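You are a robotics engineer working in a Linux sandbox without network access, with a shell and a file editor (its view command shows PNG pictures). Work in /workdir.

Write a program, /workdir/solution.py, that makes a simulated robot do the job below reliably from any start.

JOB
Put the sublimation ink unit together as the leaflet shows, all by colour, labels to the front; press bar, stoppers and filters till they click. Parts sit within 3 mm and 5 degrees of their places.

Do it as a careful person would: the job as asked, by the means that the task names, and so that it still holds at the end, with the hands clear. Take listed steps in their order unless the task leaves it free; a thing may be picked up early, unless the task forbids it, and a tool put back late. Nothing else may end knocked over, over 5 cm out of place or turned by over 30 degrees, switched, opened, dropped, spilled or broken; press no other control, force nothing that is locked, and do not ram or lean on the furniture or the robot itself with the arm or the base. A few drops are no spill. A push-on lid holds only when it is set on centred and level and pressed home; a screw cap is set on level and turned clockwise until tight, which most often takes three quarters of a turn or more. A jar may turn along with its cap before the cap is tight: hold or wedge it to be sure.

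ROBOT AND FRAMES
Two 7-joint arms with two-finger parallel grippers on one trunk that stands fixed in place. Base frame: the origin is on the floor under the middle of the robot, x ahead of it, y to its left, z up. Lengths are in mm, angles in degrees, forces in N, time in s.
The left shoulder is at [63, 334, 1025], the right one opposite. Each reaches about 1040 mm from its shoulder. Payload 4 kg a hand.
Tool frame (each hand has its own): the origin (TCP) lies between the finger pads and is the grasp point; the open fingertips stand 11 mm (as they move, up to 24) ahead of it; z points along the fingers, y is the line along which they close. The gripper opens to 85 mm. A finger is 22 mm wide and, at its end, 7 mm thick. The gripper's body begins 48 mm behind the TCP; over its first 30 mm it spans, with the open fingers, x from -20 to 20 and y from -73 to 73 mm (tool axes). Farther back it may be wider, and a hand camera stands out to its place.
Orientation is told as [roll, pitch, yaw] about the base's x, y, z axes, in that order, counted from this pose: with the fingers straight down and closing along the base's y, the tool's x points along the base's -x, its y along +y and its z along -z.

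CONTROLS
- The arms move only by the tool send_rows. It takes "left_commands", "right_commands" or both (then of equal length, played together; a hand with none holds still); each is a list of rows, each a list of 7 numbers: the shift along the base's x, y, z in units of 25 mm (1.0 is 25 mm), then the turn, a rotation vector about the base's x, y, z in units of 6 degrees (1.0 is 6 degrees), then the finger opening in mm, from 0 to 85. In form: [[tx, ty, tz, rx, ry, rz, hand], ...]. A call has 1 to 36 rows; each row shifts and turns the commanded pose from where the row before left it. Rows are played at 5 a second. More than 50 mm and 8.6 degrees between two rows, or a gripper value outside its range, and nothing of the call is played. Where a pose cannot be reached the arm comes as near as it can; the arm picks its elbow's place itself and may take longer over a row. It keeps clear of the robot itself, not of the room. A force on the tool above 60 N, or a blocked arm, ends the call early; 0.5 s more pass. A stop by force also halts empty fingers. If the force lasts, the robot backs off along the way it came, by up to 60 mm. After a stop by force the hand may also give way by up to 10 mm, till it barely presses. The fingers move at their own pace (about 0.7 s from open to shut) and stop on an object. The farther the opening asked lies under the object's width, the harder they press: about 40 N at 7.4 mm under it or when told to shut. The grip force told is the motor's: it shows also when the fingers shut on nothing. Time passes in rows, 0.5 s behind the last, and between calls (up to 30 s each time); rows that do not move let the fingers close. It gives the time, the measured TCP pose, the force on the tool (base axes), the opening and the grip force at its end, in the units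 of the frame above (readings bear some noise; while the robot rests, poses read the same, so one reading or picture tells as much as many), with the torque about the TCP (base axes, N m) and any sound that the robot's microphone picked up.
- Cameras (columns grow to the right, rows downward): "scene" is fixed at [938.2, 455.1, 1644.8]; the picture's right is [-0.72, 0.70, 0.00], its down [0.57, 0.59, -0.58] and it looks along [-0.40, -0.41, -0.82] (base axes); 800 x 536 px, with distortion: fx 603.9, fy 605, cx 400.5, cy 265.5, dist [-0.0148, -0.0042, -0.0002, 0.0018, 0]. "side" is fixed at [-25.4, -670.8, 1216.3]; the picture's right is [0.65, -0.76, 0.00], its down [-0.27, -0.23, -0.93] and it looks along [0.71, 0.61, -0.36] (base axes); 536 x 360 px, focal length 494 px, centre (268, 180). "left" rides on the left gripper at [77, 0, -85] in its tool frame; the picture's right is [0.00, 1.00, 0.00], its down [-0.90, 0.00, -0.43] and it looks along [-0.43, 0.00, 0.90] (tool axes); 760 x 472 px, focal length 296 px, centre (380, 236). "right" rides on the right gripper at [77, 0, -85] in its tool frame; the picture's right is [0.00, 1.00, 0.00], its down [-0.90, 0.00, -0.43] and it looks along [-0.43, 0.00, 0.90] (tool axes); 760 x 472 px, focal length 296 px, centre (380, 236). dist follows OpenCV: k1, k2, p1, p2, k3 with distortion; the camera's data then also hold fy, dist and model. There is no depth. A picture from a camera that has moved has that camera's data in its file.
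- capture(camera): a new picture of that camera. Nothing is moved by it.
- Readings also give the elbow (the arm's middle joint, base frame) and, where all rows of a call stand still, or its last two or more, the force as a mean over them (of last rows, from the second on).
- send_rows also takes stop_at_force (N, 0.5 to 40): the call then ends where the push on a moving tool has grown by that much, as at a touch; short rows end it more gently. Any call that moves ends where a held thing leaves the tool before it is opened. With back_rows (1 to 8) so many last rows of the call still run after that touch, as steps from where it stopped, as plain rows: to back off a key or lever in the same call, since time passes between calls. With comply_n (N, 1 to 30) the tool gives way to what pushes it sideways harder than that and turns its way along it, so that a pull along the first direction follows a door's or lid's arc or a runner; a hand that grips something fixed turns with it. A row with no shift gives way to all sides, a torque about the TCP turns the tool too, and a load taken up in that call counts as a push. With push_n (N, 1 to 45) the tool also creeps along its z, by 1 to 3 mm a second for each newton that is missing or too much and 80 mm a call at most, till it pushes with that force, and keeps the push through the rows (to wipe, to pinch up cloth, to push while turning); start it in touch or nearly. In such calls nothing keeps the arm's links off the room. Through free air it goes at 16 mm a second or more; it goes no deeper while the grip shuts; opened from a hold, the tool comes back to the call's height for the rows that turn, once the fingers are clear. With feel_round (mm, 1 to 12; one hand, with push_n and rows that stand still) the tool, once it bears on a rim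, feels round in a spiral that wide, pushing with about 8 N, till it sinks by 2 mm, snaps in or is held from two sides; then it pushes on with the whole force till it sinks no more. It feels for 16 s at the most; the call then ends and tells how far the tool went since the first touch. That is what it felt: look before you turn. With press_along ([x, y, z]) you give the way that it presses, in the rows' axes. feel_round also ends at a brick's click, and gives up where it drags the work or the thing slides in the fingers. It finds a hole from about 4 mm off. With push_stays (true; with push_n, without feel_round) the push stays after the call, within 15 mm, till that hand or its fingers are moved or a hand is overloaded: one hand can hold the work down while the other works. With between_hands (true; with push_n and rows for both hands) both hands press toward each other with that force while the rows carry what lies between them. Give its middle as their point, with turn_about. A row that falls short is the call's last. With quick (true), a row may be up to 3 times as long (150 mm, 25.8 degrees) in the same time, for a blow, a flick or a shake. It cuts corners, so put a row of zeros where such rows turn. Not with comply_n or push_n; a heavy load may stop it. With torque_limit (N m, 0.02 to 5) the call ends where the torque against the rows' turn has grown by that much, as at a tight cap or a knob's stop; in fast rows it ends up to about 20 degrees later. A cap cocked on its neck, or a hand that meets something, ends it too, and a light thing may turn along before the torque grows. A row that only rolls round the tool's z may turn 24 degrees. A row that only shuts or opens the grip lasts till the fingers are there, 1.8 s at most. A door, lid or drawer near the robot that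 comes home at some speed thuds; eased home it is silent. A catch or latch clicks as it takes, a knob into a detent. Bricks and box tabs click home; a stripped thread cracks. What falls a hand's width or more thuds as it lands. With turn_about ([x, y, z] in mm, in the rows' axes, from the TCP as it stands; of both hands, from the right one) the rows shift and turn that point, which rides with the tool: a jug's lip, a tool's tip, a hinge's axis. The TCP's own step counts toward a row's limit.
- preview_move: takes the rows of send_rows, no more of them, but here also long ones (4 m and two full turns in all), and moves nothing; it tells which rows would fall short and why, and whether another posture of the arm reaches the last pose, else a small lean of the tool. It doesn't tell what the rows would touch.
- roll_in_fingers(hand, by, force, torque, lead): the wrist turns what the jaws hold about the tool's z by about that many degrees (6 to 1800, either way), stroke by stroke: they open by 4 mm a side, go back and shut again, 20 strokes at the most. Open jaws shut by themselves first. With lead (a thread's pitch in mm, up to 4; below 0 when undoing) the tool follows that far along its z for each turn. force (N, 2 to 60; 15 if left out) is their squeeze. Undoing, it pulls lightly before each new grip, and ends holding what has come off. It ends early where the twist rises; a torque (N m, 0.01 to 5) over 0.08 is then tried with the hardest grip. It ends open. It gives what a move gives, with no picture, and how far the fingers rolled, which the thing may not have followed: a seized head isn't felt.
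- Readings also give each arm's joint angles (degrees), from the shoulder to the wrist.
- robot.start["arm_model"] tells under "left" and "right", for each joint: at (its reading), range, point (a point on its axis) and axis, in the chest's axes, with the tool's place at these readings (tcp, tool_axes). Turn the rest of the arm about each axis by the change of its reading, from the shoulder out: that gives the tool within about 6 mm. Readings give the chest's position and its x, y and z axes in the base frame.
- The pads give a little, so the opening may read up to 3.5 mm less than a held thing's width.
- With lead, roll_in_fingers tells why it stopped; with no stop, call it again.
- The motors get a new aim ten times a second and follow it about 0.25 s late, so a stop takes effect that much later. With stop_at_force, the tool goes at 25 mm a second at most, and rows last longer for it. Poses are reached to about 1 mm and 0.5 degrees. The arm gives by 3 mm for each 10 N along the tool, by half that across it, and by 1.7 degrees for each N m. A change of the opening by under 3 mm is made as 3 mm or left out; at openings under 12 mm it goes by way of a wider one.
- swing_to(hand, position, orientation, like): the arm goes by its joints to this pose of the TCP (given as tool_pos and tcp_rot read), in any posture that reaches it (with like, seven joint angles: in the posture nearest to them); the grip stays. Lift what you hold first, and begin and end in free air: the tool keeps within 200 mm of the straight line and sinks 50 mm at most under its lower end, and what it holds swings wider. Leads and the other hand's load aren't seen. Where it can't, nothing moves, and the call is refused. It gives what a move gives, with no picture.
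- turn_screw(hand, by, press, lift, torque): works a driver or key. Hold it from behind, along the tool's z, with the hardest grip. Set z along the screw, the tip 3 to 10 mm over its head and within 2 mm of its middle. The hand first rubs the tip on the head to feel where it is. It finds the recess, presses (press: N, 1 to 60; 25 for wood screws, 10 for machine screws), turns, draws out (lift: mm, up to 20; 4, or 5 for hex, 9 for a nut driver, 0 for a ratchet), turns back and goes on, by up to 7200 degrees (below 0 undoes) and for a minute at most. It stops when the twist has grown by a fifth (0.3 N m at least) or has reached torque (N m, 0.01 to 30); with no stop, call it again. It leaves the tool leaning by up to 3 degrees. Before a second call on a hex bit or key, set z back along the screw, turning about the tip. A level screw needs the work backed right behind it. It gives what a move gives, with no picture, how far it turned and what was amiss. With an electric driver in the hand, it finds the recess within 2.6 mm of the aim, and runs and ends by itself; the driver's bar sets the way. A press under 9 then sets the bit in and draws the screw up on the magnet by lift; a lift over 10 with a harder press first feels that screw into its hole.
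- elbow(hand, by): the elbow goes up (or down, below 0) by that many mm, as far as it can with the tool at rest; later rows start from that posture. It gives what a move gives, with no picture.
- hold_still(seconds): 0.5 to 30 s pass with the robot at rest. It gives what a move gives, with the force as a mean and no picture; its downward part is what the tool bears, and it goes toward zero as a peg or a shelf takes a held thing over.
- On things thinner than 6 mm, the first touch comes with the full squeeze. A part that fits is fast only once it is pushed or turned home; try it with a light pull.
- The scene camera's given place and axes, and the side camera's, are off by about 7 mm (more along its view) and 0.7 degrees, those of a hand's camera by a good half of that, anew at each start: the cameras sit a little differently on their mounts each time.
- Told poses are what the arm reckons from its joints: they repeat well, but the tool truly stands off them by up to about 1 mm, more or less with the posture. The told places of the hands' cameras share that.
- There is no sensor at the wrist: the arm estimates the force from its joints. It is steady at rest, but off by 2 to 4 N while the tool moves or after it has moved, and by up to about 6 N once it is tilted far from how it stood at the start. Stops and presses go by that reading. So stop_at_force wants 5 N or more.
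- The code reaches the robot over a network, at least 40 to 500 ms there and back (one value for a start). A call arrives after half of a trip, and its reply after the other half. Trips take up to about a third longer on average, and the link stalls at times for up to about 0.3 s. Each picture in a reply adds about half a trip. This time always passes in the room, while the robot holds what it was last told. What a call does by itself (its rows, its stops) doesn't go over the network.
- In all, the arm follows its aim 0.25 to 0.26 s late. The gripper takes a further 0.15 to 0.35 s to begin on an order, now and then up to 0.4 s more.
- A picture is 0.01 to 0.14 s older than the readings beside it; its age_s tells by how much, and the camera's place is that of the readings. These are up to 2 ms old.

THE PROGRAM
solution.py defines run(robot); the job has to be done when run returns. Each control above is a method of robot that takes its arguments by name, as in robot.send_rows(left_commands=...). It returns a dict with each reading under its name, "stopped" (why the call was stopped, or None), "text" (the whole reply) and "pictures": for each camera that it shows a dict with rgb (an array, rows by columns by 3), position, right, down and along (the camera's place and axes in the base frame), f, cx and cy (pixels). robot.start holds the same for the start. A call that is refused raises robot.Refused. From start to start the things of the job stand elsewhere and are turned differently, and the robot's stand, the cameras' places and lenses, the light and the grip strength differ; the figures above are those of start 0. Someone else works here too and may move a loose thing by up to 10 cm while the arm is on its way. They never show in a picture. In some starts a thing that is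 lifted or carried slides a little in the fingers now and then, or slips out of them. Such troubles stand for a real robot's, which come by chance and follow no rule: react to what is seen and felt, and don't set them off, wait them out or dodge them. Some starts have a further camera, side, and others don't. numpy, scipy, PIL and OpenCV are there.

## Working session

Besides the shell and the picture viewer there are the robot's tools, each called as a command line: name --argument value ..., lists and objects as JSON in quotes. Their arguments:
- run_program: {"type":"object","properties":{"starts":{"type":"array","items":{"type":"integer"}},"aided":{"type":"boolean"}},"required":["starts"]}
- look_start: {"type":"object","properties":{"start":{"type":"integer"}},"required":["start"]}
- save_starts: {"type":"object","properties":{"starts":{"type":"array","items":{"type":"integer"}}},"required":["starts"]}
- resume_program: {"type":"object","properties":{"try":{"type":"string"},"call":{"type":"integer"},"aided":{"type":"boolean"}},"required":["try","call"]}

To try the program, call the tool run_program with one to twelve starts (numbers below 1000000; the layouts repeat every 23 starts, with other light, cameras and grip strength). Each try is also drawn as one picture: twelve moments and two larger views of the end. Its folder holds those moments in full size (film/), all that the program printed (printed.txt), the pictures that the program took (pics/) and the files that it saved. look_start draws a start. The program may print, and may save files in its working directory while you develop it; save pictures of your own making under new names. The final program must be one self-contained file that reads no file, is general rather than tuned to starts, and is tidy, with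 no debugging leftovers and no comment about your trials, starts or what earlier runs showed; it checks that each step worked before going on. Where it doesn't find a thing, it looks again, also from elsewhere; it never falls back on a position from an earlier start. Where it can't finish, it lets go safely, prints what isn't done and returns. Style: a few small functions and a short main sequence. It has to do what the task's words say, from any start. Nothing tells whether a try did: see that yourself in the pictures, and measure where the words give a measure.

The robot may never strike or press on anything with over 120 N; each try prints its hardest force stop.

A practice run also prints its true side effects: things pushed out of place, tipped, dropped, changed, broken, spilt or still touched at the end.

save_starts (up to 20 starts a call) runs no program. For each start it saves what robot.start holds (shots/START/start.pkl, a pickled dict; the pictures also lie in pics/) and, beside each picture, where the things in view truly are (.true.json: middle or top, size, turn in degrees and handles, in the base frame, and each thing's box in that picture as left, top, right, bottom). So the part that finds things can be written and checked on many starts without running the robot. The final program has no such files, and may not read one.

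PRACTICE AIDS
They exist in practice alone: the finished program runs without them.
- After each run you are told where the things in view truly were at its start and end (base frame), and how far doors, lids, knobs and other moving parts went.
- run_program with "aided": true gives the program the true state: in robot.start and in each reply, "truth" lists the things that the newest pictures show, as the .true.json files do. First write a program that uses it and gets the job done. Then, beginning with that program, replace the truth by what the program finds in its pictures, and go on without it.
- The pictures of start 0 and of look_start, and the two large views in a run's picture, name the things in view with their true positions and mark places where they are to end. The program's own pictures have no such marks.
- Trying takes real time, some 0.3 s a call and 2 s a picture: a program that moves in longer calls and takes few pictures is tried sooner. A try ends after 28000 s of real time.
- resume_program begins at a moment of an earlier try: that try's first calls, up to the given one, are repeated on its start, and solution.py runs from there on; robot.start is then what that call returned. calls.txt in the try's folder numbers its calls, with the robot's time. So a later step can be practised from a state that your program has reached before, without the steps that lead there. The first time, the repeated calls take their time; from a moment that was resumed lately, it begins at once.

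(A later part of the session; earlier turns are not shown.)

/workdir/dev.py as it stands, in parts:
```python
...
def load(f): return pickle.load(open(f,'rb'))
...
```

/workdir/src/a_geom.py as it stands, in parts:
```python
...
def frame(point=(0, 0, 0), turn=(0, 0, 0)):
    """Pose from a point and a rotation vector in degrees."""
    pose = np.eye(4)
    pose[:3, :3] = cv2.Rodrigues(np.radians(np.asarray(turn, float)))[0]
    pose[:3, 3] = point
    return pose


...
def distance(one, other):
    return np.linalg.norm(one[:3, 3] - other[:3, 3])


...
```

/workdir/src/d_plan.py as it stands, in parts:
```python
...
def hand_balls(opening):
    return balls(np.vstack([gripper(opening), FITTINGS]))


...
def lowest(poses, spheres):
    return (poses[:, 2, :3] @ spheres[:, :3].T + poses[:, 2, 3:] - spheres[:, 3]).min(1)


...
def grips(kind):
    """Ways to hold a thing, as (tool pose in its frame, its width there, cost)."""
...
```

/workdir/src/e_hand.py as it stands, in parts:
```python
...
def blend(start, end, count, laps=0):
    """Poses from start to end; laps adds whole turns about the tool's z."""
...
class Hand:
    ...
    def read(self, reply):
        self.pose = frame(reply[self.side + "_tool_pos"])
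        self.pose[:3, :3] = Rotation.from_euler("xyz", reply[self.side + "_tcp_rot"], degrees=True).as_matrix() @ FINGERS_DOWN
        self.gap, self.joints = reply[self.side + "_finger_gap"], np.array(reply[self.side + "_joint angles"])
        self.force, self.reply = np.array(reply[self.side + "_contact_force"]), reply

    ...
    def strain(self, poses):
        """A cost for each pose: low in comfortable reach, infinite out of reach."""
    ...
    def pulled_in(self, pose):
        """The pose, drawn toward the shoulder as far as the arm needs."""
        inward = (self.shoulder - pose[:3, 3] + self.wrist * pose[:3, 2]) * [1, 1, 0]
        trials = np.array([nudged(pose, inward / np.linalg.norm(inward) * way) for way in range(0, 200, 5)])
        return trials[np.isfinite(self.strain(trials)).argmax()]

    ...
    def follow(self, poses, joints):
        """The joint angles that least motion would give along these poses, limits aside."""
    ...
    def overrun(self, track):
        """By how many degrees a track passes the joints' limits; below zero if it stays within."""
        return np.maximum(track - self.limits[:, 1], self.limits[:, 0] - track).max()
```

```bash
cd /workdir; cat src/e_hand.py dev.py base.py tab.py
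```

```text
# ---------------------------------------------------------------- one arm

FINGERS_DOWN = np.diag([-1., 1, -1])


class Trouble(Exception):
    """A step did not go as planned."""


def blend(start, end, count, laps=0):
    """Poses from start to end; laps adds whole turns about the tool's z."""
    axis = np.cross(start[:3, 2], end[:3, 2])
    tilt = axis / (np.linalg.norm(axis) + 1e-12) * np.degrees(np.arctan2(np.linalg.norm(axis), start[:3, 2] @ end[:3, 2]))
    twist = turn_between(nudged(start, turn=tilt), end) @ end[:3, 2] + 360 * laps
    count = int(max(count, np.linalg.norm(tilt) / 8, np.hypot(np.linalg.norm(tilt), twist) / 8)) + 1
    return [nudged(start, (end - start)[:3, 3] * share, tilt * share) @ frame(turn=Z * twist * share)
            for share in np.linspace(0, 1, count + 1)[1:]]


class Hand:
    def __init__(self, robot, side):
        self.robot, self.side = robot, side
        model = robot.start["arm_model"][side]
        self.points = np.array(model["point"]) + robot.start["chest position"]
        self.axes, self.zero, self.limits = (np.array(model[key]) for key in ("axis", "at", "range"))
        self.shoulder = self.points[1]
        self.upper, self.fore = (np.linalg.norm(self.points[i] - self.points[i + 2]) for i in (1, 3))
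        self.read(robot.start)
        self.first, self.aim, self.opening = self.pose, self.pose, 85.0
        self.wrist = np.linalg.norm(self.points[5] - self.pose[:3, 3])
        self.mount = np.zeros(6)

    def read(self, reply):
        self.pose = frame(reply[self.side + "_tool_pos"])
        self.pose[:3, :3] = Rotation.from_euler("xyz", reply[self.side + "_tcp_rot"], degrees=True).as_matrix() @ FINGERS_DOWN
        self.gap, self.joints = reply[self.side + "_finger_gap"], np.array(reply[self.side + "_joint angles"])
        self.force, self.reply = np.array(reply[self.side + "_contact_force"]), reply

    def look(self):
        return View(self.robot.capture(camera=self.side)["pictures"][self.side], self.pose, self.gap, self.mount)

    def play(self, poses, **options):
        """Command these poses, one a row. Returns why it stopped, if it did."""
        for first in range(0, len(poses), 36):
            rows = []
            for pose in poses[first:first + 36]:
                rows.append([*(pose - self.aim)[:3, 3] / 25, *turn_between(self.aim, pose) / 6, self.opening])
                self.aim = pose
            self.read(self.robot.send_rows(**{self.side + "_commands": np.array(rows).tolist()}, **options))
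            if self.reply["stopped"] or distance(self.aim, self.pose) > 2.5:
                self.aim = self.pose
            if self.reply["stopped"]:
                return self.reply["stopped"]
        return None

    def move(self, pose, step=20, **options):
        return self.play(blend(self.aim, pose, distance(self.aim, pose) / step), **options)

    def grip(self, opening):
        self.opening = float(np.clip(opening, 0, 85))
        self.play([self.aim] * 3)

    def strain(self, poses):
        """A cost for each pose: low in comfortable reach, infinite out of reach."""
        to_wrist = poses[:, :3, 3] - self.wrist * poses[:, :3, 2] - self.shoulder
        span = np.linalg.norm(to_wrist, axis=1)
        along = to_wrist / span[:, None]
        up = Z - along * along[:, 2:]
        bend = np.arccos(np.clip((span ** 2 + self.fore ** 2 - self.upper ** 2) / (2 * span * self.fore), -1, 1))
        forearm = along * np.cos(bend)[:, None] - up * (np.sin(bend) / np.linalg.norm(up, axis=1))[:, None]
        wrist_bend = np.degrees(np.arccos(np.clip((forearm * poses[:, :3, 2]).sum(1), -1, 1)))
        slack = np.minimum(self.upper + self.fore - span, span - 290)
        cost = np.maximum(50 - slack, 0) / 30 + np.maximum(wrist_bend - 90, 0) / 15
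        return np.where((slack > 7) & (wrist_bend < 113), cost, np.inf)

    def pulled_in(self, pose):
        """The pose, drawn toward the shoulder as far as the arm needs."""
        inward = (self.shoulder - pose[:3, 3] + self.wrist * pose[:3, 2]) * [1, 1, 0]
        trials = np.array([nudged(pose, inward / np.linalg.norm(inward) * way) for way in range(0, 200, 5)])
        return trials[np.isfinite(self.strain(trials)).argmax()]

    def kinematics(self, joints):
        """Tool pose, its change per joint degree (mm and five times degrees) and the elbow's place."""
        link, axes, points = np.eye(4), [], []
        for point, axis, angle in zip(self.points, self.axes, joints - self.zero):
            axes.append(link[:3, :3] @ axis)
            points.append(apply(link, point))
            link = link @ frame(point, axis * angle) @ frame(-point)
        tool = link @ self.first
        return tool, np.c_[np.radians(np.cross(axes, tool[:3, 3] - points)), 5 * np.array(axes)].T, points[3]

    def follow(self, poses, joints):
        """The joint angles that least motion would give along these poses, limits aside."""
        track = []
        for pose in poses:
            for _ in range(3):
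                tool, slopes, _ = self.kinematics(joints)
                miss = np.r_[(pose - tool)[:3, 3], 5 * turn_between(tool, pose)]
                joints = joints + slopes.T @ np.linalg.solve(slopes @ slopes.T + .1 * np.eye(6), miss)
            track.append(joints)
        return np.array(track)

    def overrun(self, track):
        """By how many degrees a track passes the joints' limits; below zero if it stays within."""
        return np.maximum(track - self.limits[:, 1], self.limits[:, 0] - track).max()


import pickle,glob,sys,time
exec(''.join(open(f).read() for f in sorted(glob.glob('/workdir/src/[a-y]_*.py'))))
np.set_printoptions(suppress=True,linewidth=170,precision=2)
def load(f): return pickle.load(open(f,'rb'))
def oldview(f,m):
    d=load(f); T=np.eye(4); T[:3,:3]=d['R']; T[:3,3]=d['p']; v=View(d['pic'],T,d['gap'],m); v.truth=d['truth']; return v
def draw(view,items,S=3,crop=True,gam=.7,size=None,step=1.5):
    im=cv2.resize((255*(view.rgb[...,::-1]/255.)**gam).astype(np.uint8),None,fx=S,fy=S,interpolation=cv2.INTER_CUBIC); A=[]
    for shape,pose in items:
        P=inverse(view.camera())@pose; pts,_=outline(shape,inverse(P)[:3,3],step); uv=(view.pixels(apply(P,pts))+.5)*S-.5; A.append(uv)
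        for u in uv:
            if abs(u).max()<1e4: cv2.circle(im,(int(u[0]*16),int(u[1]*16)),10,(0,255,0),-1,cv2.LINE_AA,4)
    if size:
        c=(A[0].min(0)+A[0].max(0))/2; return cv2.getRectSubPix(im,size,(float(round(c[0])),float(round(c[1]))))
    return im
def sheet(ims,n,f='v/a.png'):
    h=max(i.shape[0] for i in ims); w=max(i.shape[1] for i in ims)
    ims=[np.pad(i,((0,h-i.shape[0]),(0,w-i.shape[1]),(0,0))) for i in ims]; ims+= [ims[0]*0]*(-len(ims)%n)
    cv2.imwrite(f,np.vstack([np.hstack(ims[i:i+n]) for i in range(0,len(ims),n)]))
def yawof(T): return np.degrees(np.arctan2(T[1,0],T[0,0]))
def lying(c,yaw,L):
    d=np.array([np.cos(np.radians(yaw)),np.sin(np.radians(yaw)),0]); return frame(np.array(c)+d*L/2,Z*yaw)@frame(turn=-90*Y)
import numpy as np, cv2, pickle
from scipy.spatial.transform import Rotation as Rot
R0=np.diag([-1.,1,-1])
def ori(roll=0,pitch=0,yaw=0): return Rot.from_euler('xyz',[roll,pitch,yaw],degrees=True).as_matrix()@R0
def rpy(R): return Rot.from_matrix(R@R0).as_euler('xyz',degrees=True)
class Arm:
    def __init__(s,robot,side):
        s.r=robot; s.side=side; s.take(robot.start); s.open=min(85,robot.start[side+'_finger_gap'])
    def take(s,rep):
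        s.rep=rep; s.p=np.array(rep[s.side+'_tool_pos'],float); s.R=ori(*rep[s.side+'_tcp_rot']); s.gap=rep[s.side+'_finger_gap']; s.q=rep[s.side+'_joint angles']; s.F=np.array(rep[s.side+'_contact_force'])
    def rows(s,p,R,step=40,turn=8):
        d=np.array(p,float)-s.p; w=Rot.from_matrix(R@s.R.T).as_rotvec(degrees=True)
        n=int(max(1,np.ceil(np.linalg.norm(d)/step),np.ceil(np.linalg.norm(w)/turn)))
        return [[*map(float,d/n/25),*map(float,w/n/6),float(s.open)]]*n
    def send(s,rows,**k):
        for i in range(0,len(rows),36):
            rep=s.r.send_rows(**{s.side+'_commands':rows[i:i+36]},**k); s.take(rep)
            if rep['stopped']: print('STOP',rep['stopped']); break
        return rep
    def move(s,p,R=None,step=40,turn=8,**k):
        R=s.R if R is None else R
        rep=s.send(s.rows(p,R,step,turn),**k)
        print(s.side,'move',np.round(p,1),np.round(rpy(R),1),'err',np.round(s.p-p,1),np.round(Rot.from_matrix(s.R@R.T).as_rotvec(degrees=True),1),'q',s.q,'F',s.F,'t',rep['clock'])
        return rep
    def grip(s,w,n=2):
        s.open=w; rep=s.send([[0,0,0,0,0,0,float(w)]]*n); print('grip',w,s.gap,rep[s.side+'_finger_force']); return rep
    def shot(s,name):
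        rep=s.r.capture(camera=s.side); pic=rep['pictures'][s.side]
        pickle.dump(dict(pic=pic,p=s.p,R=s.R,truth=rep.get('truth'),gap=s.gap),open(name+'.pkl','wb'))
        cv2.imwrite(name+'.png',pic['rgb'][...,::-1]); return rep
    def aim(s,target,dist,R):
        "TCP so that the camera looks at target from dist"
        c=np.array(target,float)-dist*(R@np.array([-.431,0,.902]))
        return s.move(c-R@np.array([77,0,-85.]),R)
import json,glob,pickle
for s in range(23):
    T={}
    for f in glob.glob(f'shots/{s}/pics/*.true.json'):
        for t in json.load(open(f))['things']: T[t['name']]=t
    d=pickle.load(open(f'shots/{s}/start.pkl','rb'))
    print('==',s,list(d['pictures']),d['left_tool_pos'],d['right_tool_pos'],d['pictures']['scene']['position'],d['pictures']['left']['f'],d['pictures']['left']['rgb'].shape)
    print('; '.join(f"{''.join(w[0] for w in n.split()) if 'black' not in n else 'k'+''.join(w[0] for w in n.split()[1:])} {[int(v) for v in t['centre']]} y{int(t['yaw'])} t{t['tilt']}" for n,t in T.items()))
```

```bash
cd /workdir; python tab.py; cat shots/1/pics/000_scene.true.json | head -c 2500
```

```text
== 0 ['scene', 'right', 'left', 'side'] [518.5, 352.1, 1058.1] [450.5, -90.3, 1076.6] [ 938.2  455.1 1644.8] 295.5 (472, 760, 3)
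ith [696, 151, 808] y-88 t0; cit [592, 320, 804] y-112 t0; mit [787, 259, 804] y152 t0; yit [679, 344, 804] y-78 t0; kit [621, 433, 804] y3 t0; rb [530, 231, 766] y89 t99; cfs [516, -41, 767] y-27 t90; mfs [707, -65, 767] y-127 t90; yfs [621, 145, 767] y-179 t90; kfs [729, -25, 767] y136 t90; caf [658, -50, 768] y55 t90; maf [566, 171, 768] y-153 t90; yaf [605, 105, 768] y8 t90; kaf [506, 93, 768] y27 t90; pb [580, -5, 766] y-90 t0; l [693, -335, 893] y-104 t0
== 1 ['scene', 'right', 'left', 'side'] [418.1, 190.6, 1111.0] [486.2, -242.8, 1046.4] [1185.7 -520.4 1528.6] 295.5 (472, 760, 3)
ith [691, 38, 808] y-90 t0; cit [585, 225, 804] y-86 t0; mit [738, 364, 804] y-138 t0; yit [742, 257, 804] y-81 t0; kit [595, 327, 804] y96 t0; rb [575, 108, 779] y-62 t0; cfs [715, -152, 767] y-28 t90; mfs [579, -20, 775] y-89 t0; yfs [532, -167, 767] y11 t90; kfs [673, -150, 767] y40 t90; caf [519, -68, 768] y50 t90; maf [752, -84, 768] y117 t90; yaf [521, -17, 768] y-72 t90; kaf [623, -103, 780] y-89 t0; l [693, -435, 893] y-104 t0; pb [601, -83, 766] y-89 t0
== 2 ['scene', 'right', 'left', 'side'] [415.9, 195.9, 1077.5] [520.9, -156.5, 1023.8] [1219.8 -159.9 1615.6] 295.5 (472, 760, 3)
ith [691, 138, 808] y-90 t0; cit [572, 328, 804] y-81 t0; mit [718, 397, 804] y-124 t0; yit [720, 324, 804] y77 t0; kit [617, 448, 804] y-52 t0; rb [575, 208, 779] y-62 t0; cfs [754, -56, 767] y-37 t90; mfs [516, 327, 767] y15 t90; yfs [517, -5, 767] y-33 t90; kfs [761, 47, 767] y168 t90; caf [611, 27, 780] y-92 t0; maf [701, -55, 768] y-83 t90; yaf [517, -151, 768] y129 t90; kaf [655, -40, 768] y-99 t90; l [693, -335, 893] y-104 t0; pb [589, 6, 766] y-92 t0
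== 3 ['scene', 'right', 'left', 'side'] [515.3, 314.3, 1030.8] [446.9, -108.8, 1047.1] [ 287.2   34.3 1829.5] 295.5 (472, 760, 3)
ith [783, 89, 808] y91 t0; cit [584, 73, 804] y52 t0; mit [605, 437, 804] y119 t0; yit [698, 245, 804] y-76 t0; kit [806, 339, 804] y24 t0; rb [568, 251, 766] y-89 t99; cfs [724, -78, 767] y-75 t90; mfs [645, 222, 767] y76 t90; yfs [691, 177, 767] y-19 t90; kfs [670, 130, 767] y-91 t90; caf [562, -56, 768] y172 t90; maf [704, -7, 768] y161 t90; yaf [697, 80, 768] y-111 t90; kaf [627, 168, 768] y-167 t90; pb [630, -55, 766] y-90 t0; l [743, -385, 893] y-104 t0
== 4 ['scene', 'right', 'left', 'side'] [499.4, 215.1, 1058.8] [430.3, -161.0, 1084.4] [ 978.6 -601.1 1614.7] 295.5 (472, 760, 3)
ith [784, 37, 808] y-93 t0; cit [603, 246, 804] y-72 t0; mit [781, 354, 804] y-105 t0; yit [746, 231, 804] y-21 t0; kit [630, 322, 804] y7 t0; rb [636, 103, 779] y-68 t0; cfs [609, -126, 775] y-90 t0; mfs [707, -68, 767] y32 t90; yfs [570, -108, 767] y12 t90; kfs [565, -176, 767] y110 t90; caf [570, -77, 768] y43 t90; maf [740, -163, 768] y138 t90; yaf [651, -42, 780] y-90 t0; kaf [693, -161, 768] y107 t90; pb [630, -105, 766] y-90 t0
== 5 ['scene', 'right', 'left', 'side'] [417.4, 192.6, 1083.9] [428.9, -164.7, 1094.1] [ 203.3 -771.8 1476.7] 295.5 (472, 760, 3)
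ith [749, 52, 808] y-87 t0; cit [659, 226, 804] y-95 t0; mit [716, 290, 804] y-32 t0; yit [730, 225, 804] y-87 t0; kit [696, 366, 804] y60 t0; rb [625, 108, 779] y-62 t0; cfs [569, -123, 767] y92 t90; mfs [574, -70, 767] y-91 t90; yfs [702, -159, 767] y90 t90; kfs [751, -124, 767] y-62 t90; caf [651, -84, 780] y-90 t0; maf [705, -124, 768] y-141 t90; yaf [562, -15, 768] y139 t90; kaf [651, -126, 780] y-90 t0; pb [630, -105, 766] y-90 t0
== 6 ['scene', 'right', 'left', 'side'] [405.5, 217.3, 1107.0] [449.0, -98.7, 1058.1] [1118.5  -68.  1642.3] 295.5 (472, 760, 3)
ith [641, 138, 808] y-90 t0; cit [515, 347, 804] y-65 t0; mit [514, 469, 804] y-55 t0; yit [652, 340, 804] y-92 t0; kit [606, 427, 804] y-25 t0; rb [523, 213, 779] y-61 t0; cfs [509, -26, 775] y-90 t0; mfs [469, -156, 767] y-122 t90; yfs [704, 59, 767] y-86 t90; kfs [705, -65, 767] y-11 t90; caf [705, 137, 768] y108 t90; maf [461, -19, 768] y79 t90; yaf [624, -41, 768] y-177 t90; kaf [460, -75, 769] y14 t61; pb [530, -5, 766] y-90 t0; l [643, -335, 893] y-104 t0
== 7 ['scene', 'right', 'left', 'side'] [422.6, 181.3, 1101.0] [445.9, -112.7, 1066.0] [1199.2  341.9 2001.7] 295.5 (472, 760, 3)
ith [691, 88, 808] y-90 t0; cit [604, 309, 804] y-91 t0; mit [706, 410, 804] y7 t0; yit [686, 285, 804] y14 t0; kit [775, 185, 804] y124 t0; rb [580, 156, 779] y-66 t0; cfs [744, -79, 767] y-80 t90; mfs [551, 308, 767] y155 t90; yfs [516, -113, 767] y66 t90; kfs [559, -34, 775] y-90 t0; caf [520, -166, 768] y-29 t90; maf [652, -90, 768] y-54 t90; yaf [699, -87, 768] y3 t90; kaf [514, -68, 768] y105 t90; pb [580, -55, 766] y-90 t0; l [693, -385, 893] y-104 t0
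== 8 ['scene', 'right', 'left', 'side'] [411.8, 204.8, 1088.4] [506.0, -198.3, 1027.5] [1087.8  172.1 1676.5] 295.5 (472, 760, 3)
ith [691, 88, 808] y-90 t0; cit [595, 237, 804] y166 t0; mit [778, 297, 804] y-47 t0; yit [663, 277, 804] y35 t0; kit [555, 313, 804] y-36 t0; rb [507, 145, 765] y-77 t101; cfs [734, -72, 767] y-5 t90; mfs [519, -105, 767] y76 t90; yfs [516, -18, 767] y-154 t90; kfs [754, 171, 767] y-9 t90; caf [519, -176, 768] y8 t90; maf [601, -118, 780] y-90 t0; yaf [743, -125, 768] y-92 t90; kaf [669, -99, 768] y110 t90; pb [580, -55, 766] y-90 t0; l [693, -385, 893] y-104 t0
== 9 ['scene', 'right', 'left', 'side'] [507.0, 368.9, 1038.6] [454.6, -65.4, 1094.2] [  24.     9.8 1493.4] 295.5 (472, 760, 3)
ith [635, 153, 808] y-92 t0; cit [517, 345, 804] y-76 t0; mit [723, 256, 804] y152 t0; yit [600, 355, 804] y-117 t0; kit [710, 471, 804] y-98 t0; rb [527, 211, 779] y-66 t0; cfs [663, -57, 767] y110 t90; mfs [472, -123, 767] y143 t90; yfs [461, 67, 767] y144 t90; kfs [610, -72, 767] y-18 t90; caf [690, -8, 768] y11 t90; maf [466, 15, 768] y-117 t90; yaf [662, 343, 768] y7 t90; kaf [551, -26, 780] y-90 t0; pb [530, -5, 766] y-90 t0; l [643, -335, 893] y-104 t0
== 10 ['scene', 'right', 'left', 'side'] [446.8, 309.8, 1060.3] [452.9, -76.7, 1099.7] [ -95.3 -328.9 1551. ] 295.5 (472, 760, 3)
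ith [697, 169, 808] y-90 t0; cit [616, 346, 804] y-83 t0; mit [614, 455, 804] y-25 t0; yit [739, 351, 804] y-134 t0; kit [544, 424, 804] y-82 t0; rb [577, 200, 779] y-65 t0; cfs [516, -46, 767] y24 t90; mfs [559, 58, 775] y-90 t0; yfs [512, 73, 767] y116 t90; kfs [559, 16, 775] y-90 t0; caf [647, -8, 768] y68 t90; maf [655, -71, 768] y3 t90; yaf [601, 58, 780] y-90 t0; kaf [723, -62, 768] y165 t90; pb [580, -5, 766] y-90 t0; l [687, -330, 893] y-106 t0
== 11 ['scene', 'right', 'left', 'side'] [489.8, 235.1, 1025.7] [524.9, -139.9, 1013.8] [1025.8 -312.6 1710. ] 295.5 (472, 760, 3)
ith [722, 154, 808] y-80 t0; cit [582, 355, 804] y-89 t0; mit [752, 482, 804] y-25 t0; yit [701, 355, 804] y-34 t0; kit [582, 432, 804] y64 t0; rb [584, 204, 779] y-55 t0; cfs [667, -19, 767] y-167 t90; mfs [640, -66, 767] y-110 t90; yfs [517, -141, 767] y-113 t90; kfs [511, -103, 767] y180 t90; caf [518, -46, 768] y49 t90; maf [601, -68, 780] y-90 t0; yaf [681, -82, 768] y-121 t90; kaf [745, -74, 768] y-24 t90; pb [580, -5, 766] y-90 t0; l [693, -335, 893] y-104 t0
== 12 ['scene', 'right', 'left', 'side'] [478.7, 257.1, 1022.9] [490.6, -233.9, 1054.7] [ 896.3 -797.  1426.6] 295.5 (472, 760, 3)
ith [703, 42, 808] y-90 t0; cit [573, 245, 804] y-110 t0; mit [695, 306, 804] y87 t0; yit [717, 235, 804] y164 t0; kit [635, 394, 804] y110 t0; rb [575, 108, 779] y-62 t0; cfs [559, -126, 775] y-90 t0; mfs [753, -120, 767] y136 t90; yfs [512, -107, 767] y108 t90; kfs [512, -72, 767] y-122 t90; caf [515, -36, 768] y-111 t90; maf [705, -136, 768] y38 t90; yaf [601, -42, 780] y-90 t0; kaf [601, -126, 780] y-90 t0; pb [580, -105, 766] y-90 t0; l [693, -435, 893] y-104 t0
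== 13 ['scene', 'right', 'left', 'side'] [405.9, 216.6, 1092.3] [512.5, -181.0, 1020.1] [1027.7 -338.6 1729.4] 295.5 (472, 760, 3)
ith [691, 38, 808] y-90 t0; cit [628, 243, 804] y-90 t0; mit [589, 307, 804] y-179 t0; yit [700, 249, 804] y146 t0; kit [634, 416, 804] y80 t0; rb [575, 102, 779] y-62 t0; cfs [751, 19, 767] y85 t90; mfs [734, -166, 767] y71 t90; yfs [516, -88, 767] y134 t90; kfs [570, -82, 775] y-96 t0; caf [671, -163, 768] y131 t90; maf [746, -123, 768] y-93 t90; yaf [514, -182, 768] y67 t90; kaf [607, -129, 780] y-96 t0; pb [588, -105, 766] y-96 t0; l [696, -437, 893] y-103 t0
== 14 ['scene', 'right', 'left', 'side'] [467.5, 277.8, 1074.0] [429.0, -165.6, 1065.9] [1023.9 -465.9 1598.4] 295.5 (472, 760, 3)
ith [665, 110, 808] y-87 t0; cit [509, 301, 804] y33 t0; mit [563, 408, 804] y3 t0; yit [598, 309, 804] y64 t0; kit [707, 329, 804] y-82 t0; rb [543, 140, 779] y-66 t0; cfs [683, -110, 767] y71 t90; mfs [694, -59, 767] y78 t90; yfs [459, -112, 767] y4 t90; kfs [529, -35, 775] y-91 t0; caf [624, -62, 768] y-156 t90; maf [569, -120, 780] y-91 t0; yaf [572, 6, 780] y-91 t0; kaf [468, 70, 768] y107 t90; pb [549, -57, 766] y-91 t0; l [635, -378, 893] y-100 t0
== 15 ['scene', 'right', 'left', 'side'] [462.7, 286.4, 1073.0] [375.4, -30.8, 1108.3] [1067.6  161.6 1642. ] 295.5 (472, 760, 3)
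ith [675, 123, 808] y-89 t0; cit [516, 295, 804] y-96 t0; mit [535, 381, 804] y20 t0; yit [691, 307, 804] y171 t0; kit [610, 384, 804] y-143 t0; rb [464, 148, 766] y-105 t99; cfs [509, -76, 775] y-90 t0; mfs [475, -206, 767] y77 t90; yfs [703, -48, 767] y35 t90; kfs [538, 161, 767] y71 t90; caf [624, -46, 768] y-4 t90; maf [622, -132, 768] y4 t90; yaf [581, 276, 768] y18 t90; kaf [466, -24, 768] y-8 t90; pb [530, -55, 766] y-90 t0
== 16 ['scene', 'right', 'left', 'side'] [473.3, 268.0, 1063.5] [510.6, -185.4, 1009.7] [1067.3  240.8 1636.5] 295.5 (472, 760, 3)
ith [691, 38, 808] y-90 t0; cit [549, 253, 804] y30 t0; mit [782, 143, 804] y-62 t0; yit [715, 241, 804] y-111 t0; kit [644, 342, 804] y172 t0; rb [529, 105, 766] y-113 t99; cfs [525, -106, 767] y92 t90; mfs [559, -42, 775] y-90 t0; yfs [615, 96, 767] y89 t90; kfs [559, -84, 775] y-90 t0; caf [734, -134, 768] y77 t90; maf [517, -178, 768] y141 t90; yaf [753, 26, 768] y146 t90; kaf [682, -146, 768] y38 t90; pb [580, -105, 766] y-90 t0; l [693, -435, 893] y-104 t0
== 17 ['scene', 'right', 'left', 'side'] [399.5, 227.2, 1112.2] [433.9, -152.0, 1083.6] [1240.3 -605.4 1849.7] 295.5 (472, 760, 3)
ith [707, 71, 808] y-98 t0; cit [559, 280, 804] y-99 t0; mit [652, 418, 804] y13 t0; yit [731, 262, 804] y-87 t0; kit [734, 370, 804] y-65 t0; rb [575, 158, 779] y-62 t0; cfs [528, -173, 767] y-50 t90; mfs [715, -127, 767] y-150 t90; yfs [674, -97, 767] y-158 t90; kfs [517, 7, 767] y163 t90; caf [654, -134, 768] y179 t90; maf [512, 42, 768] y-131 t90; yaf [601, 8, 780] y-90 t0; kaf [513, -58, 768] y-63 t90; pb [580, -55, 766] y-90 t0; l [693, -385, 893] y-104 t0
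== 18 ['scene', 'right', 'left', 'side'] [407.9, 213.2, 1103.7] [509.2, -189.0, 1028.7] [1345.8 -276.5 1410.1] 295.5 (472, 760, 3)
ith [691, 38, 808] y-90 t0; cit [553, 244, 804] y-88 t0; mit [649, 402, 804] y-108 t0; yit [695, 235, 804] y-84 t0; kit [782, 172, 804] y-37 t0; rb [575, 108, 779] y-62 t0; cfs [518, -151, 767] y89 t90; mfs [702, -181, 767] y9 t90; yfs [745, -148, 767] y124 t90; kfs [512, -14, 767] y24 t90; caf [609, -72, 780] y-95 t0; maf [602, -156, 780] y-95 t0; yaf [752, -28, 768] y163 t90; kaf [660, -151, 768] y119 t90; pb [586, -91, 766] y-95 t0; l [693, -435, 893] y-104 t0
== 19 ['scene', 'right', 'left', 'side'] [435.1, 147.9, 1059.4] [510.9, -186.3, 1014.0] [1182.2  -38.3 1641.1] 295.5 (472, 760, 3)
ith [651, 52, 808] y-88 t0; cit [493, 231, 804] y-89 t0; mit [620, 390, 804] y-178 t0; yit [686, 238, 804] y-89 t0; kit [536, 312, 804] y155 t0; rb [529, 96, 779] y-61 t0; cfs [703, -132, 767] y-178 t90; mfs [595, -116, 767] y-63 t90; yfs [635, -130, 767] y-116 t90; kfs [598, -173, 767] y-180 t90; caf [464, -245, 768] y124 t90; maf [551, -168, 780] y-90 t0; yaf [551, -42, 780] y-90 t0; kaf [468, -55, 768] y-84 t90; pb [530, -105, 766] y-90 t0; l [643, -435, 893] y-104 t0
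== 20 ['scene', 'right', 'left', 'side'] [420.3, 187.6, 1094.6] [512.4, -181.3, 1015.3] [1190.9  313.2 1491.8] 295.5 (472, 760, 3)
ith [771, 43, 808] y-92 t0; cit [622, 230, 804] y-73 t0; mit [733, 324, 804] y170 t0; yit [727, 236, 804] y-86 t0; kit [622, 324, 804] y-129 t0; rb [625, 108, 779] y-62 t0; cfs [553, -103, 767] y-173 t90; mfs [615, -24, 775] y-89 t0; yfs [777, -144, 767] y52 t90; kfs [615, -66, 775] y-89 t0; caf [657, -65, 780] y-89 t0; maf [659, -149, 780] y-89 t0; yaf [568, -18, 768] y-57 t90; kaf [718, -155, 768] y92 t90; pb [637, -86, 766] y-89 t0; l [743, -435, 893] y-104 t0
== 21 ['scene', 'right', 'left', 'side'] [493.7, 226.2, 1060.2] [481.7, -251.9, 1074.4] [1013.5  302.5 1647.1] 295.5 (472, 760, 3)
ith [687, 39, 808] y-91 t0; cit [573, 249, 804] y-105 t0; mit [548, 333, 804] y14 t0; yit [651, 246, 804] y-41 t0; kit [784, 106, 804] y-94 t0; rb [575, 108, 779] y-62 t0; cfs [559, -126, 775] y-90 t0; mfs [520, -221, 767] y39 t90; yfs [516, -116, 767] y46 t90; kfs [751, -26, 767] y151 t90; caf [721, -161, 768] y62 t90; maf [651, -165, 768] y-160 t90; yaf [502, -159, 768] y145 t90; kaf [601, -126, 780] y-90 t0; pb [580, -105, 766] y-90 t0; l [693, -435, 893] y-104 t0
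== 22 ['scene', 'right', 'left', 'side'] [500.4, 210.3, 1029.2] [430.3, -160.7, 1105.4] [1246.9  -37.5 1599.8] 295.5 (472, 760, 3)
ith [691, 38, 808] y-90 t0; cit [588, 259, 804] y-106 t0; mit [785, 52, 804] y-176 t0; yit [747, 227, 804] y106 t0; kit [762, 373, 804] y80 t0; rb [579, 114, 779] y-60 t0; cfs [514, -123, 767] y-130 t90; mfs [508, -10, 767] y-81 t90; yfs [559, -166, 775] y-90 t0; kfs [752, 115, 767] y78 t90; caf [520, -59, 768] y-68 t90; maf [717, -168, 768] y4 t90; yaf [644, -137, 768] y-97 t90; kaf [601, -124, 780] y-90 t0; pb [581, -103, 766] y-90 t0
{"time_s": 0.0, "things": [{"name": "ink tank holder", "centre": [691.0, 38.0, 808.0], "size": [268.0, 74.0, 96.0], "yaw": -90.0, "tilt": 0, "foot_top_z": [760.0, 856.0], "box": [450, 303, 607, 426]}, {"name": "cyan ink tank", "centre": [585.0, 225.0, 804.0], "size": [34.0, 50.0, 88.0], "yaw": -86.0, "tilt": 0, "foot_top_z": [760.0, 848.0], "box": [555, 255, 595, 310]}, {"name": "magenta ink tank", "centre": [738.0, 364.0, 804.0], "size": [34.0, 50.0, 88.0], "yaw": -138.0, "tilt": 0, "foot_top_z": [760.0, 848.0], "box": [679, 274, 714, 331]}, {"name": "yellow ink tank", "centre": [742.0, 257.0, 804.0], "size": [34.0, 50.0, 88.0], "yaw": -81.0, "tilt": 0, "foot_top_z": [760.0, 848.0], "box": [632, 297, 680, 356]}, {"name": "black ink tank", "centre": [595.0, 327.0, 804.0], "size": [34.0, 50.0, 88.0], "yaw": 96.0, "tilt": 0, "foot_top_z": [760.0, 848.0], "box": [598, 241, 639, 293]}, {"name": "retaining bar", "centre": [575.0, 108.0, 779.0], "size": [201.0, 15.0, 38.0], "yaw": -62.0, "tilt": 0, "foot_top_z": [760.0, 798.0], "box": [493, 284, 541, 356]}, {"name": "cyan fill stopper", "centre": [715.0, -152.0, 767.0], "size": [14.0, 14.0, 20.0], "yaw": -28.0, "tilt": 90, "foot_top_z": [760.0, 774.0], "box": [437,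 427, 448, 442]}, {"name": "magenta fill stopper", "centre": [579.0, -20.0, 775.0], "size": [14.0, 14.0, 20.0], "yaw": -89.0, "tilt": 0, "foot_top_z": [765.0, 785.0], "box": [457, 335, 466, 346]}, {"name": "yellow fill stopper", "centre": [532.0, -167.0, 767.0], "size": [14.0, 14.0, 20.0], "yaw": 11.0, "tilt": 90, "foot_top_z": [760.0, 774.0], "box": [365, 355, 377, 366]}, {"name": "black fill stopper", "centre": [673.0, -150.0, 767.0], "size": [14.0, 14.0, 20.0], "yaw": 40.0, "tilt": 90, "foot_top_z": [760.0, 774.0], "box": [421, 409, 436, 420]}, {"name": "cyan air filter", "centre": [519.0, -68.0, 768.0], "size": [17.0, 17.0, 30.0], "yaw": 50.0, "tilt": 90, "foot_top_z": [760.0, 777.0], "box": [410, 329, 427, 339]}, {"name": "magenta air filter", "centre": [752.0, -84.0, 768.0], "size": [17.0, 17.0, 30.0], "yaw": 117.0, "tilt": 90, "foot_top_z": [760.0, 777.0], "box": [490, 424, 502, 441]}, {"name": "yellow air filter", "centre": [521.0, -17.0, 768.0], "size": [17.0, 17.0, 30.0], "yaw": -72.0, "tilt": 90, "foot_top_z": [760.0, 777.0], "box": [437, 318, 450, 329]}, {"name": "black air filter", "centre": [623.0, -103.0, 780.0], "size": [17.0, 17.0, 30.0], "yaw": -89.0, "tilt": 0, "foot_top_z": [765.0, 795.0], "box": [430, 368, 441, 382]}, {"name": "lea
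```

View /workdir/start0/pics/000_scene.png

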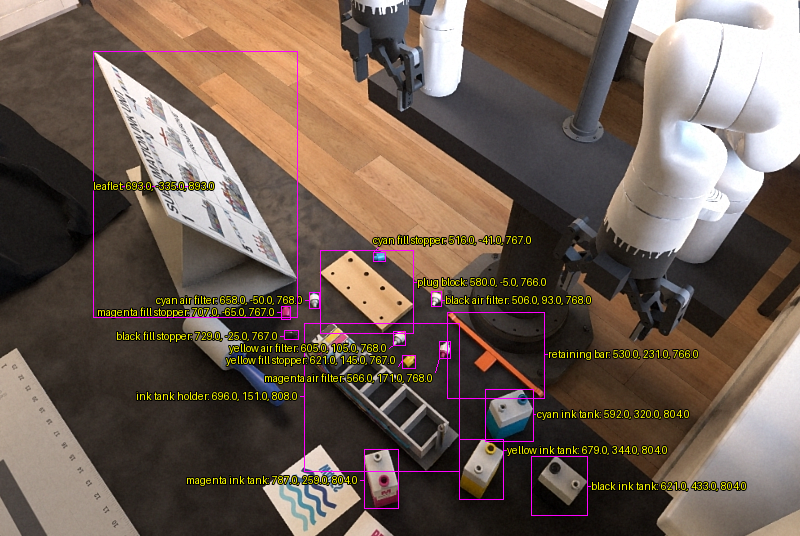

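look_start --start 1

```text
clock: 0.0
left_tool_pos: [418.1, 190.6, 1111.0]
left_tcp_rot: [0.1, 0.0, 0.0]
left_contact_force: [0.0, 0.0, 0.0]
left_torque: [0.0, 0.0, 0.0]
left_finger_gap: 85.2
left_finger_force: 0.0
left_joint angles: [-24.7, 19.6, -65.2, 82.3, 17.8, 89.3, 140.5]
left_elbow: [179.8, 395.1, 1423.0]
right_tool_pos: [486.2, -242.8, 1046.4]
right_tcp_rot: [0.0, -0.1, 0.0]
right_contact_force: [0.0, 0.0, 0.0]
right_torque: [0.0, 0.0, 0.0]
right_finger_gap: 85.2
right_finger_force: 0.0
right_joint angles: [-25.5, 28.0, -58.8, 83.7, 23.9, 81.6, 146.3]
right_elbow: [229.9, -421.0, 1399.0]
chest position: [0.1, 0.1, 1024.9]
chest axes: [[1.0, -0.0002, 0.0], [0.0002, 1.0, 0.0], [0.0, 0.0, 1.0]]
pictures: runs/008_start1/pics/000_scene.png, runs/008_start1/pics/000_right.png, runs/008_start1/pics/000_left.png, runs/008_start1/pics/000_side.png
```

```bash
cd /workdir; python - <<'E'
import re
s=open('src/d_plan.py').read()
print(s.count('\n'))
E
cat > src/f_move.py <<'E'
# ---------------------------------------------------------------- planning

SLACK = {"tank": 14, "bar": 14, "stopper": 12, "filter": 12}  # how much wider the fingers open to take a thing
RELEASE = 5  # and to let it go


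def alike(kind, pose, step=15):
    """The frames in which a thing of this kind lies just as it does in this one."""
    spins = range(0, 360, step) if kind in PLUGS else (0, 180) if kind == "bar" else (0,)
    return np.array([pose @ frame(turn=Z * spin) for spin in spins])


def raised(poses, height):
    return frame(Z * height) @ poses


def stance_costs(bench, hand, name, poses, slack, rise):
    """For each grip (rows) and each pose of the thing (columns): the cost of the hand being there."""
    ways = grips(name[0])
    tools = np.array([[pose @ grip for pose in poses] for grip, _, _ in ways]).reshape(-1, 4, 4)
    widths = np.repeat([width for _, width, _ in ways], len(poses))
    cost = np.maximum(hand.strain(tools), hand.strain(raised(tools, rise)))
    cost[abs(tools[:, 2, 1]) > .1] = np.inf
    cost[lowest(tools, hand_balls(14)) < TABLE] = np.inf
    for width in set(widths):
        chosen = np.flatnonzero(np.isfinite(cost) & (widths == width))
        room = bench.room(tools[chosen], hand_balls(width + slack), name)
        cost[chosen] += np.where(room > 1, 8 / np.maximum(room, 1), np.inf)
    return cost.reshape(len(ways), len(poses))


def plans(bench, hands, name, targets, penalties=0):
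    """Ways to bring a thing to one of the targets, best first: (hand, grip, width, pick, target)."""
    kind, found = name[0], []
    starts = alike(kind, bench.things[name])[:1 if kind == "bar" else None]
    for hand in hands:
        picks = stance_costs(bench, hand, name, starts, SLACK[kind], 50)
        places = stance_costs(bench, hand, name, targets, RELEASE, 50) + penalties
        for (grip, width, cost), pick, place in zip(grips(kind), picks, places):
            for i, j in itertools.product(pick.argsort()[:3], place.argsort()[:3]):
                found.append((cost + pick[i] + place[j], hand, grip, width, starts[i], targets[j]))
    return sorted((plan for plan in found if np.isfinite(plan[0])), key=lambda plan: plan[0])


def route(bench, hand, start, joints, goal, spheres, name=None):
    """Poses that lead from start to goal, no higher than needed, and the joint angles at their end."""
    for rise in (0, 25, 50, 80, 120, 170, 230):
        top = max(start[2, 3], goal[2, 3]) + rise
        up, over = (hand.pulled_in(raised(pose, top - pose[2, 3])) for pose in (start, goal))
        blocked = False
        for laps in (0, 1, -1):
            across = [hand.pulled_in(pose) for pose in blend(up, over, distance(up, over) / 30, laps)]
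            if abs(laps) and len(across) > 46:
                continue
            path = blend(start, up, distance(start, up) / 25) + across + blend(over, goal, distance(over, goal) / 25)
            track = hand.follow(path, joints)
            if hand.overrun(track) < max(-6, hand.overrun(joints[None]) + 1):
                if bench.room(np.array(across), spheres, name, table=True).min() > 14:
                    return path, track[-1]
                blocked = True
        if not blocked:
            break
    return None, None


E
cat > harness.py <<'E'
# development harness: truth as detector
import pickle, sys, time
TABLE = 760
np.set_printoptions(suppress=True, linewidth=170, precision=1)
KINDS = {"ink tank holder": "holder", "retaining bar": "bar", "plug block": "block", "leaflet": "leaflet"}
SHAPES["leaflet"] = np.array([box(-210, 210, -97, 97, 0, 265)], float)
def true_pose(t):
    n = t['name']; w = n.split()
    name = (KINDS[n], None) if n in KINDS else ({"tank": "tank", "stopper": "stopper", "filter": "filter"}[w[-1]], w[0])
    R = frame(t['centre'], Z * t['yaw']); kind = name[0]
    if kind in PLUGS: R = R @ frame(turn=-t['tilt'] * Y)
    elif t['tilt'] > 3: R = R @ frame(turn=t['tilt'] * X)
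    return name, R @ frame([-32 * (kind == 'holder'), 0, -t['size'][2] / 2])
def truths(reply):
    T = reply.get('truth') or []
    if isinstance(T, dict): T = T.get('things', [])
    return dict(true_pose(t) for t in T)
def show(T): return f"{T[:3,3]} yaw {np.degrees(np.arctan2(T[1,0],T[0,0])):.1f} z {np.round(T[:3,2],2).tolist()}"
E
python - <<'E'
import pickle
d=pickle.load(open('/workdir/shots/1/start.pkl','rb'))
print([k for k in d]); print(d['text'][:1500])
d=pickle.load(open('/workdir/runs/005_start1/v0.pkl','rb')); print(type(d['truth']), d['truth'][:2] if d['truth'] else None)
E
ls runs runs/005_start1 runs/004_start0
```

```text
64
['stopped', 'text', 'clock', 'left_tool_pos', 'left_tcp_rot', 'left_contact_force', 'left_torque', 'left_finger_gap', 'left_finger_force', 'left_joint angles', 'left_elbow', 'right_tool_pos', 'right_tcp_rot', 'right_contact_force', 'right_torque', 'right_finger_gap', 'right_finger_force', 'right_joint angles', 'right_elbow', 'chest position', 'chest axes', 'pictures', 'arm_model']
clock: 0.0
left_tool_pos: [418.1, 190.6, 1111.0]
left_tcp_rot: [0.1, 0.0, 0.0]
left_contact_force: [0.0, 0.0, 0.0]
left_torque: [0.0, 0.0, 0.0]
left_finger_gap: 85.2
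left_finger_force: 0.0
left_joint angles: [-24.7, 19.6, -65.2, 82.3, 17.8, 89.3, 140.5]
left_elbow: [179.8, 395.1, 1423.0]
right_tool_pos: [486.2, -242.8, 1046.4]
right_tcp_rot: [0.0, -0.1, 0.0]
right_contact_force: [0.0, 0.0, 0.0]
right_torque: [0.0, 0.0, 0.0]
right_finger_gap: 85.2
right_finger_force: 0.0
right_joint angles: [-25.5, 28.0, -58.8, 83.7, 23.9, 81.6, 146.3]
right_elbow: [229.9, -421.0, 1399.0]
chest position: [0.1, 0.1, 1024.9]
chest axes: [[1.0, -0.0002, 0.0], [0.0002, 1.0, 0.0], [0.0, 0.0, 1.0]]
runs:
002_start1
004_start0
005_start1
006_start1
007_start1
008_start1

runs/004_start0:
bar0.pkl
bar0.png
calls.txt
film
film.png
hold0.pkl
hold0.png
hold1.pkl
hold1.png
hold2.pkl
hold2.png
leaf0.pkl
leaf0.png
leaf1.pkl
leaf1.png
leaf2.pkl
leaf2.png
leaf3.pkl
leaf3.png
leaf4.pkl
leaf4.png
pics
plugs0.pkl
plugs0.png
printed.txt
solution.py
tank0.pkl
tank0.png

runs/005_start1:
calls.txt
film
film.png
g00.pkl
g00.png
g10.pkl
g10.png
g20.pkl
g20.png
g40.pkl
g40.png
g60.pkl
g60.png
pics
printed.txt
solution.py
v00.pkl
v00.png
v01.pkl
v01.png
v02.pkl
v02.png
v03.pkl
v03.png
v04.pkl
v04.png
v05.pkl
v05.png
v06.pkl
v06.png
v07.pkl
v07.png
v08.pkl
v08.png
v09.pkl
v09.png
v10.pkl
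v10.png
v11.pkl
v11.png
v12.pkl
v12.png
v13.pkl
v13.png
v14.pkl
v14.png
v20.pkl
v20.png
v21.pkl
v21.png
v22.pkl
v22.pngTraceback (most recent call last):
  File "<stdin>", line 4, in <module>
FileNotFoundError: [Errno 2] No such file or directory: '/workdir/runs/005_start1/v0.pkl'
```

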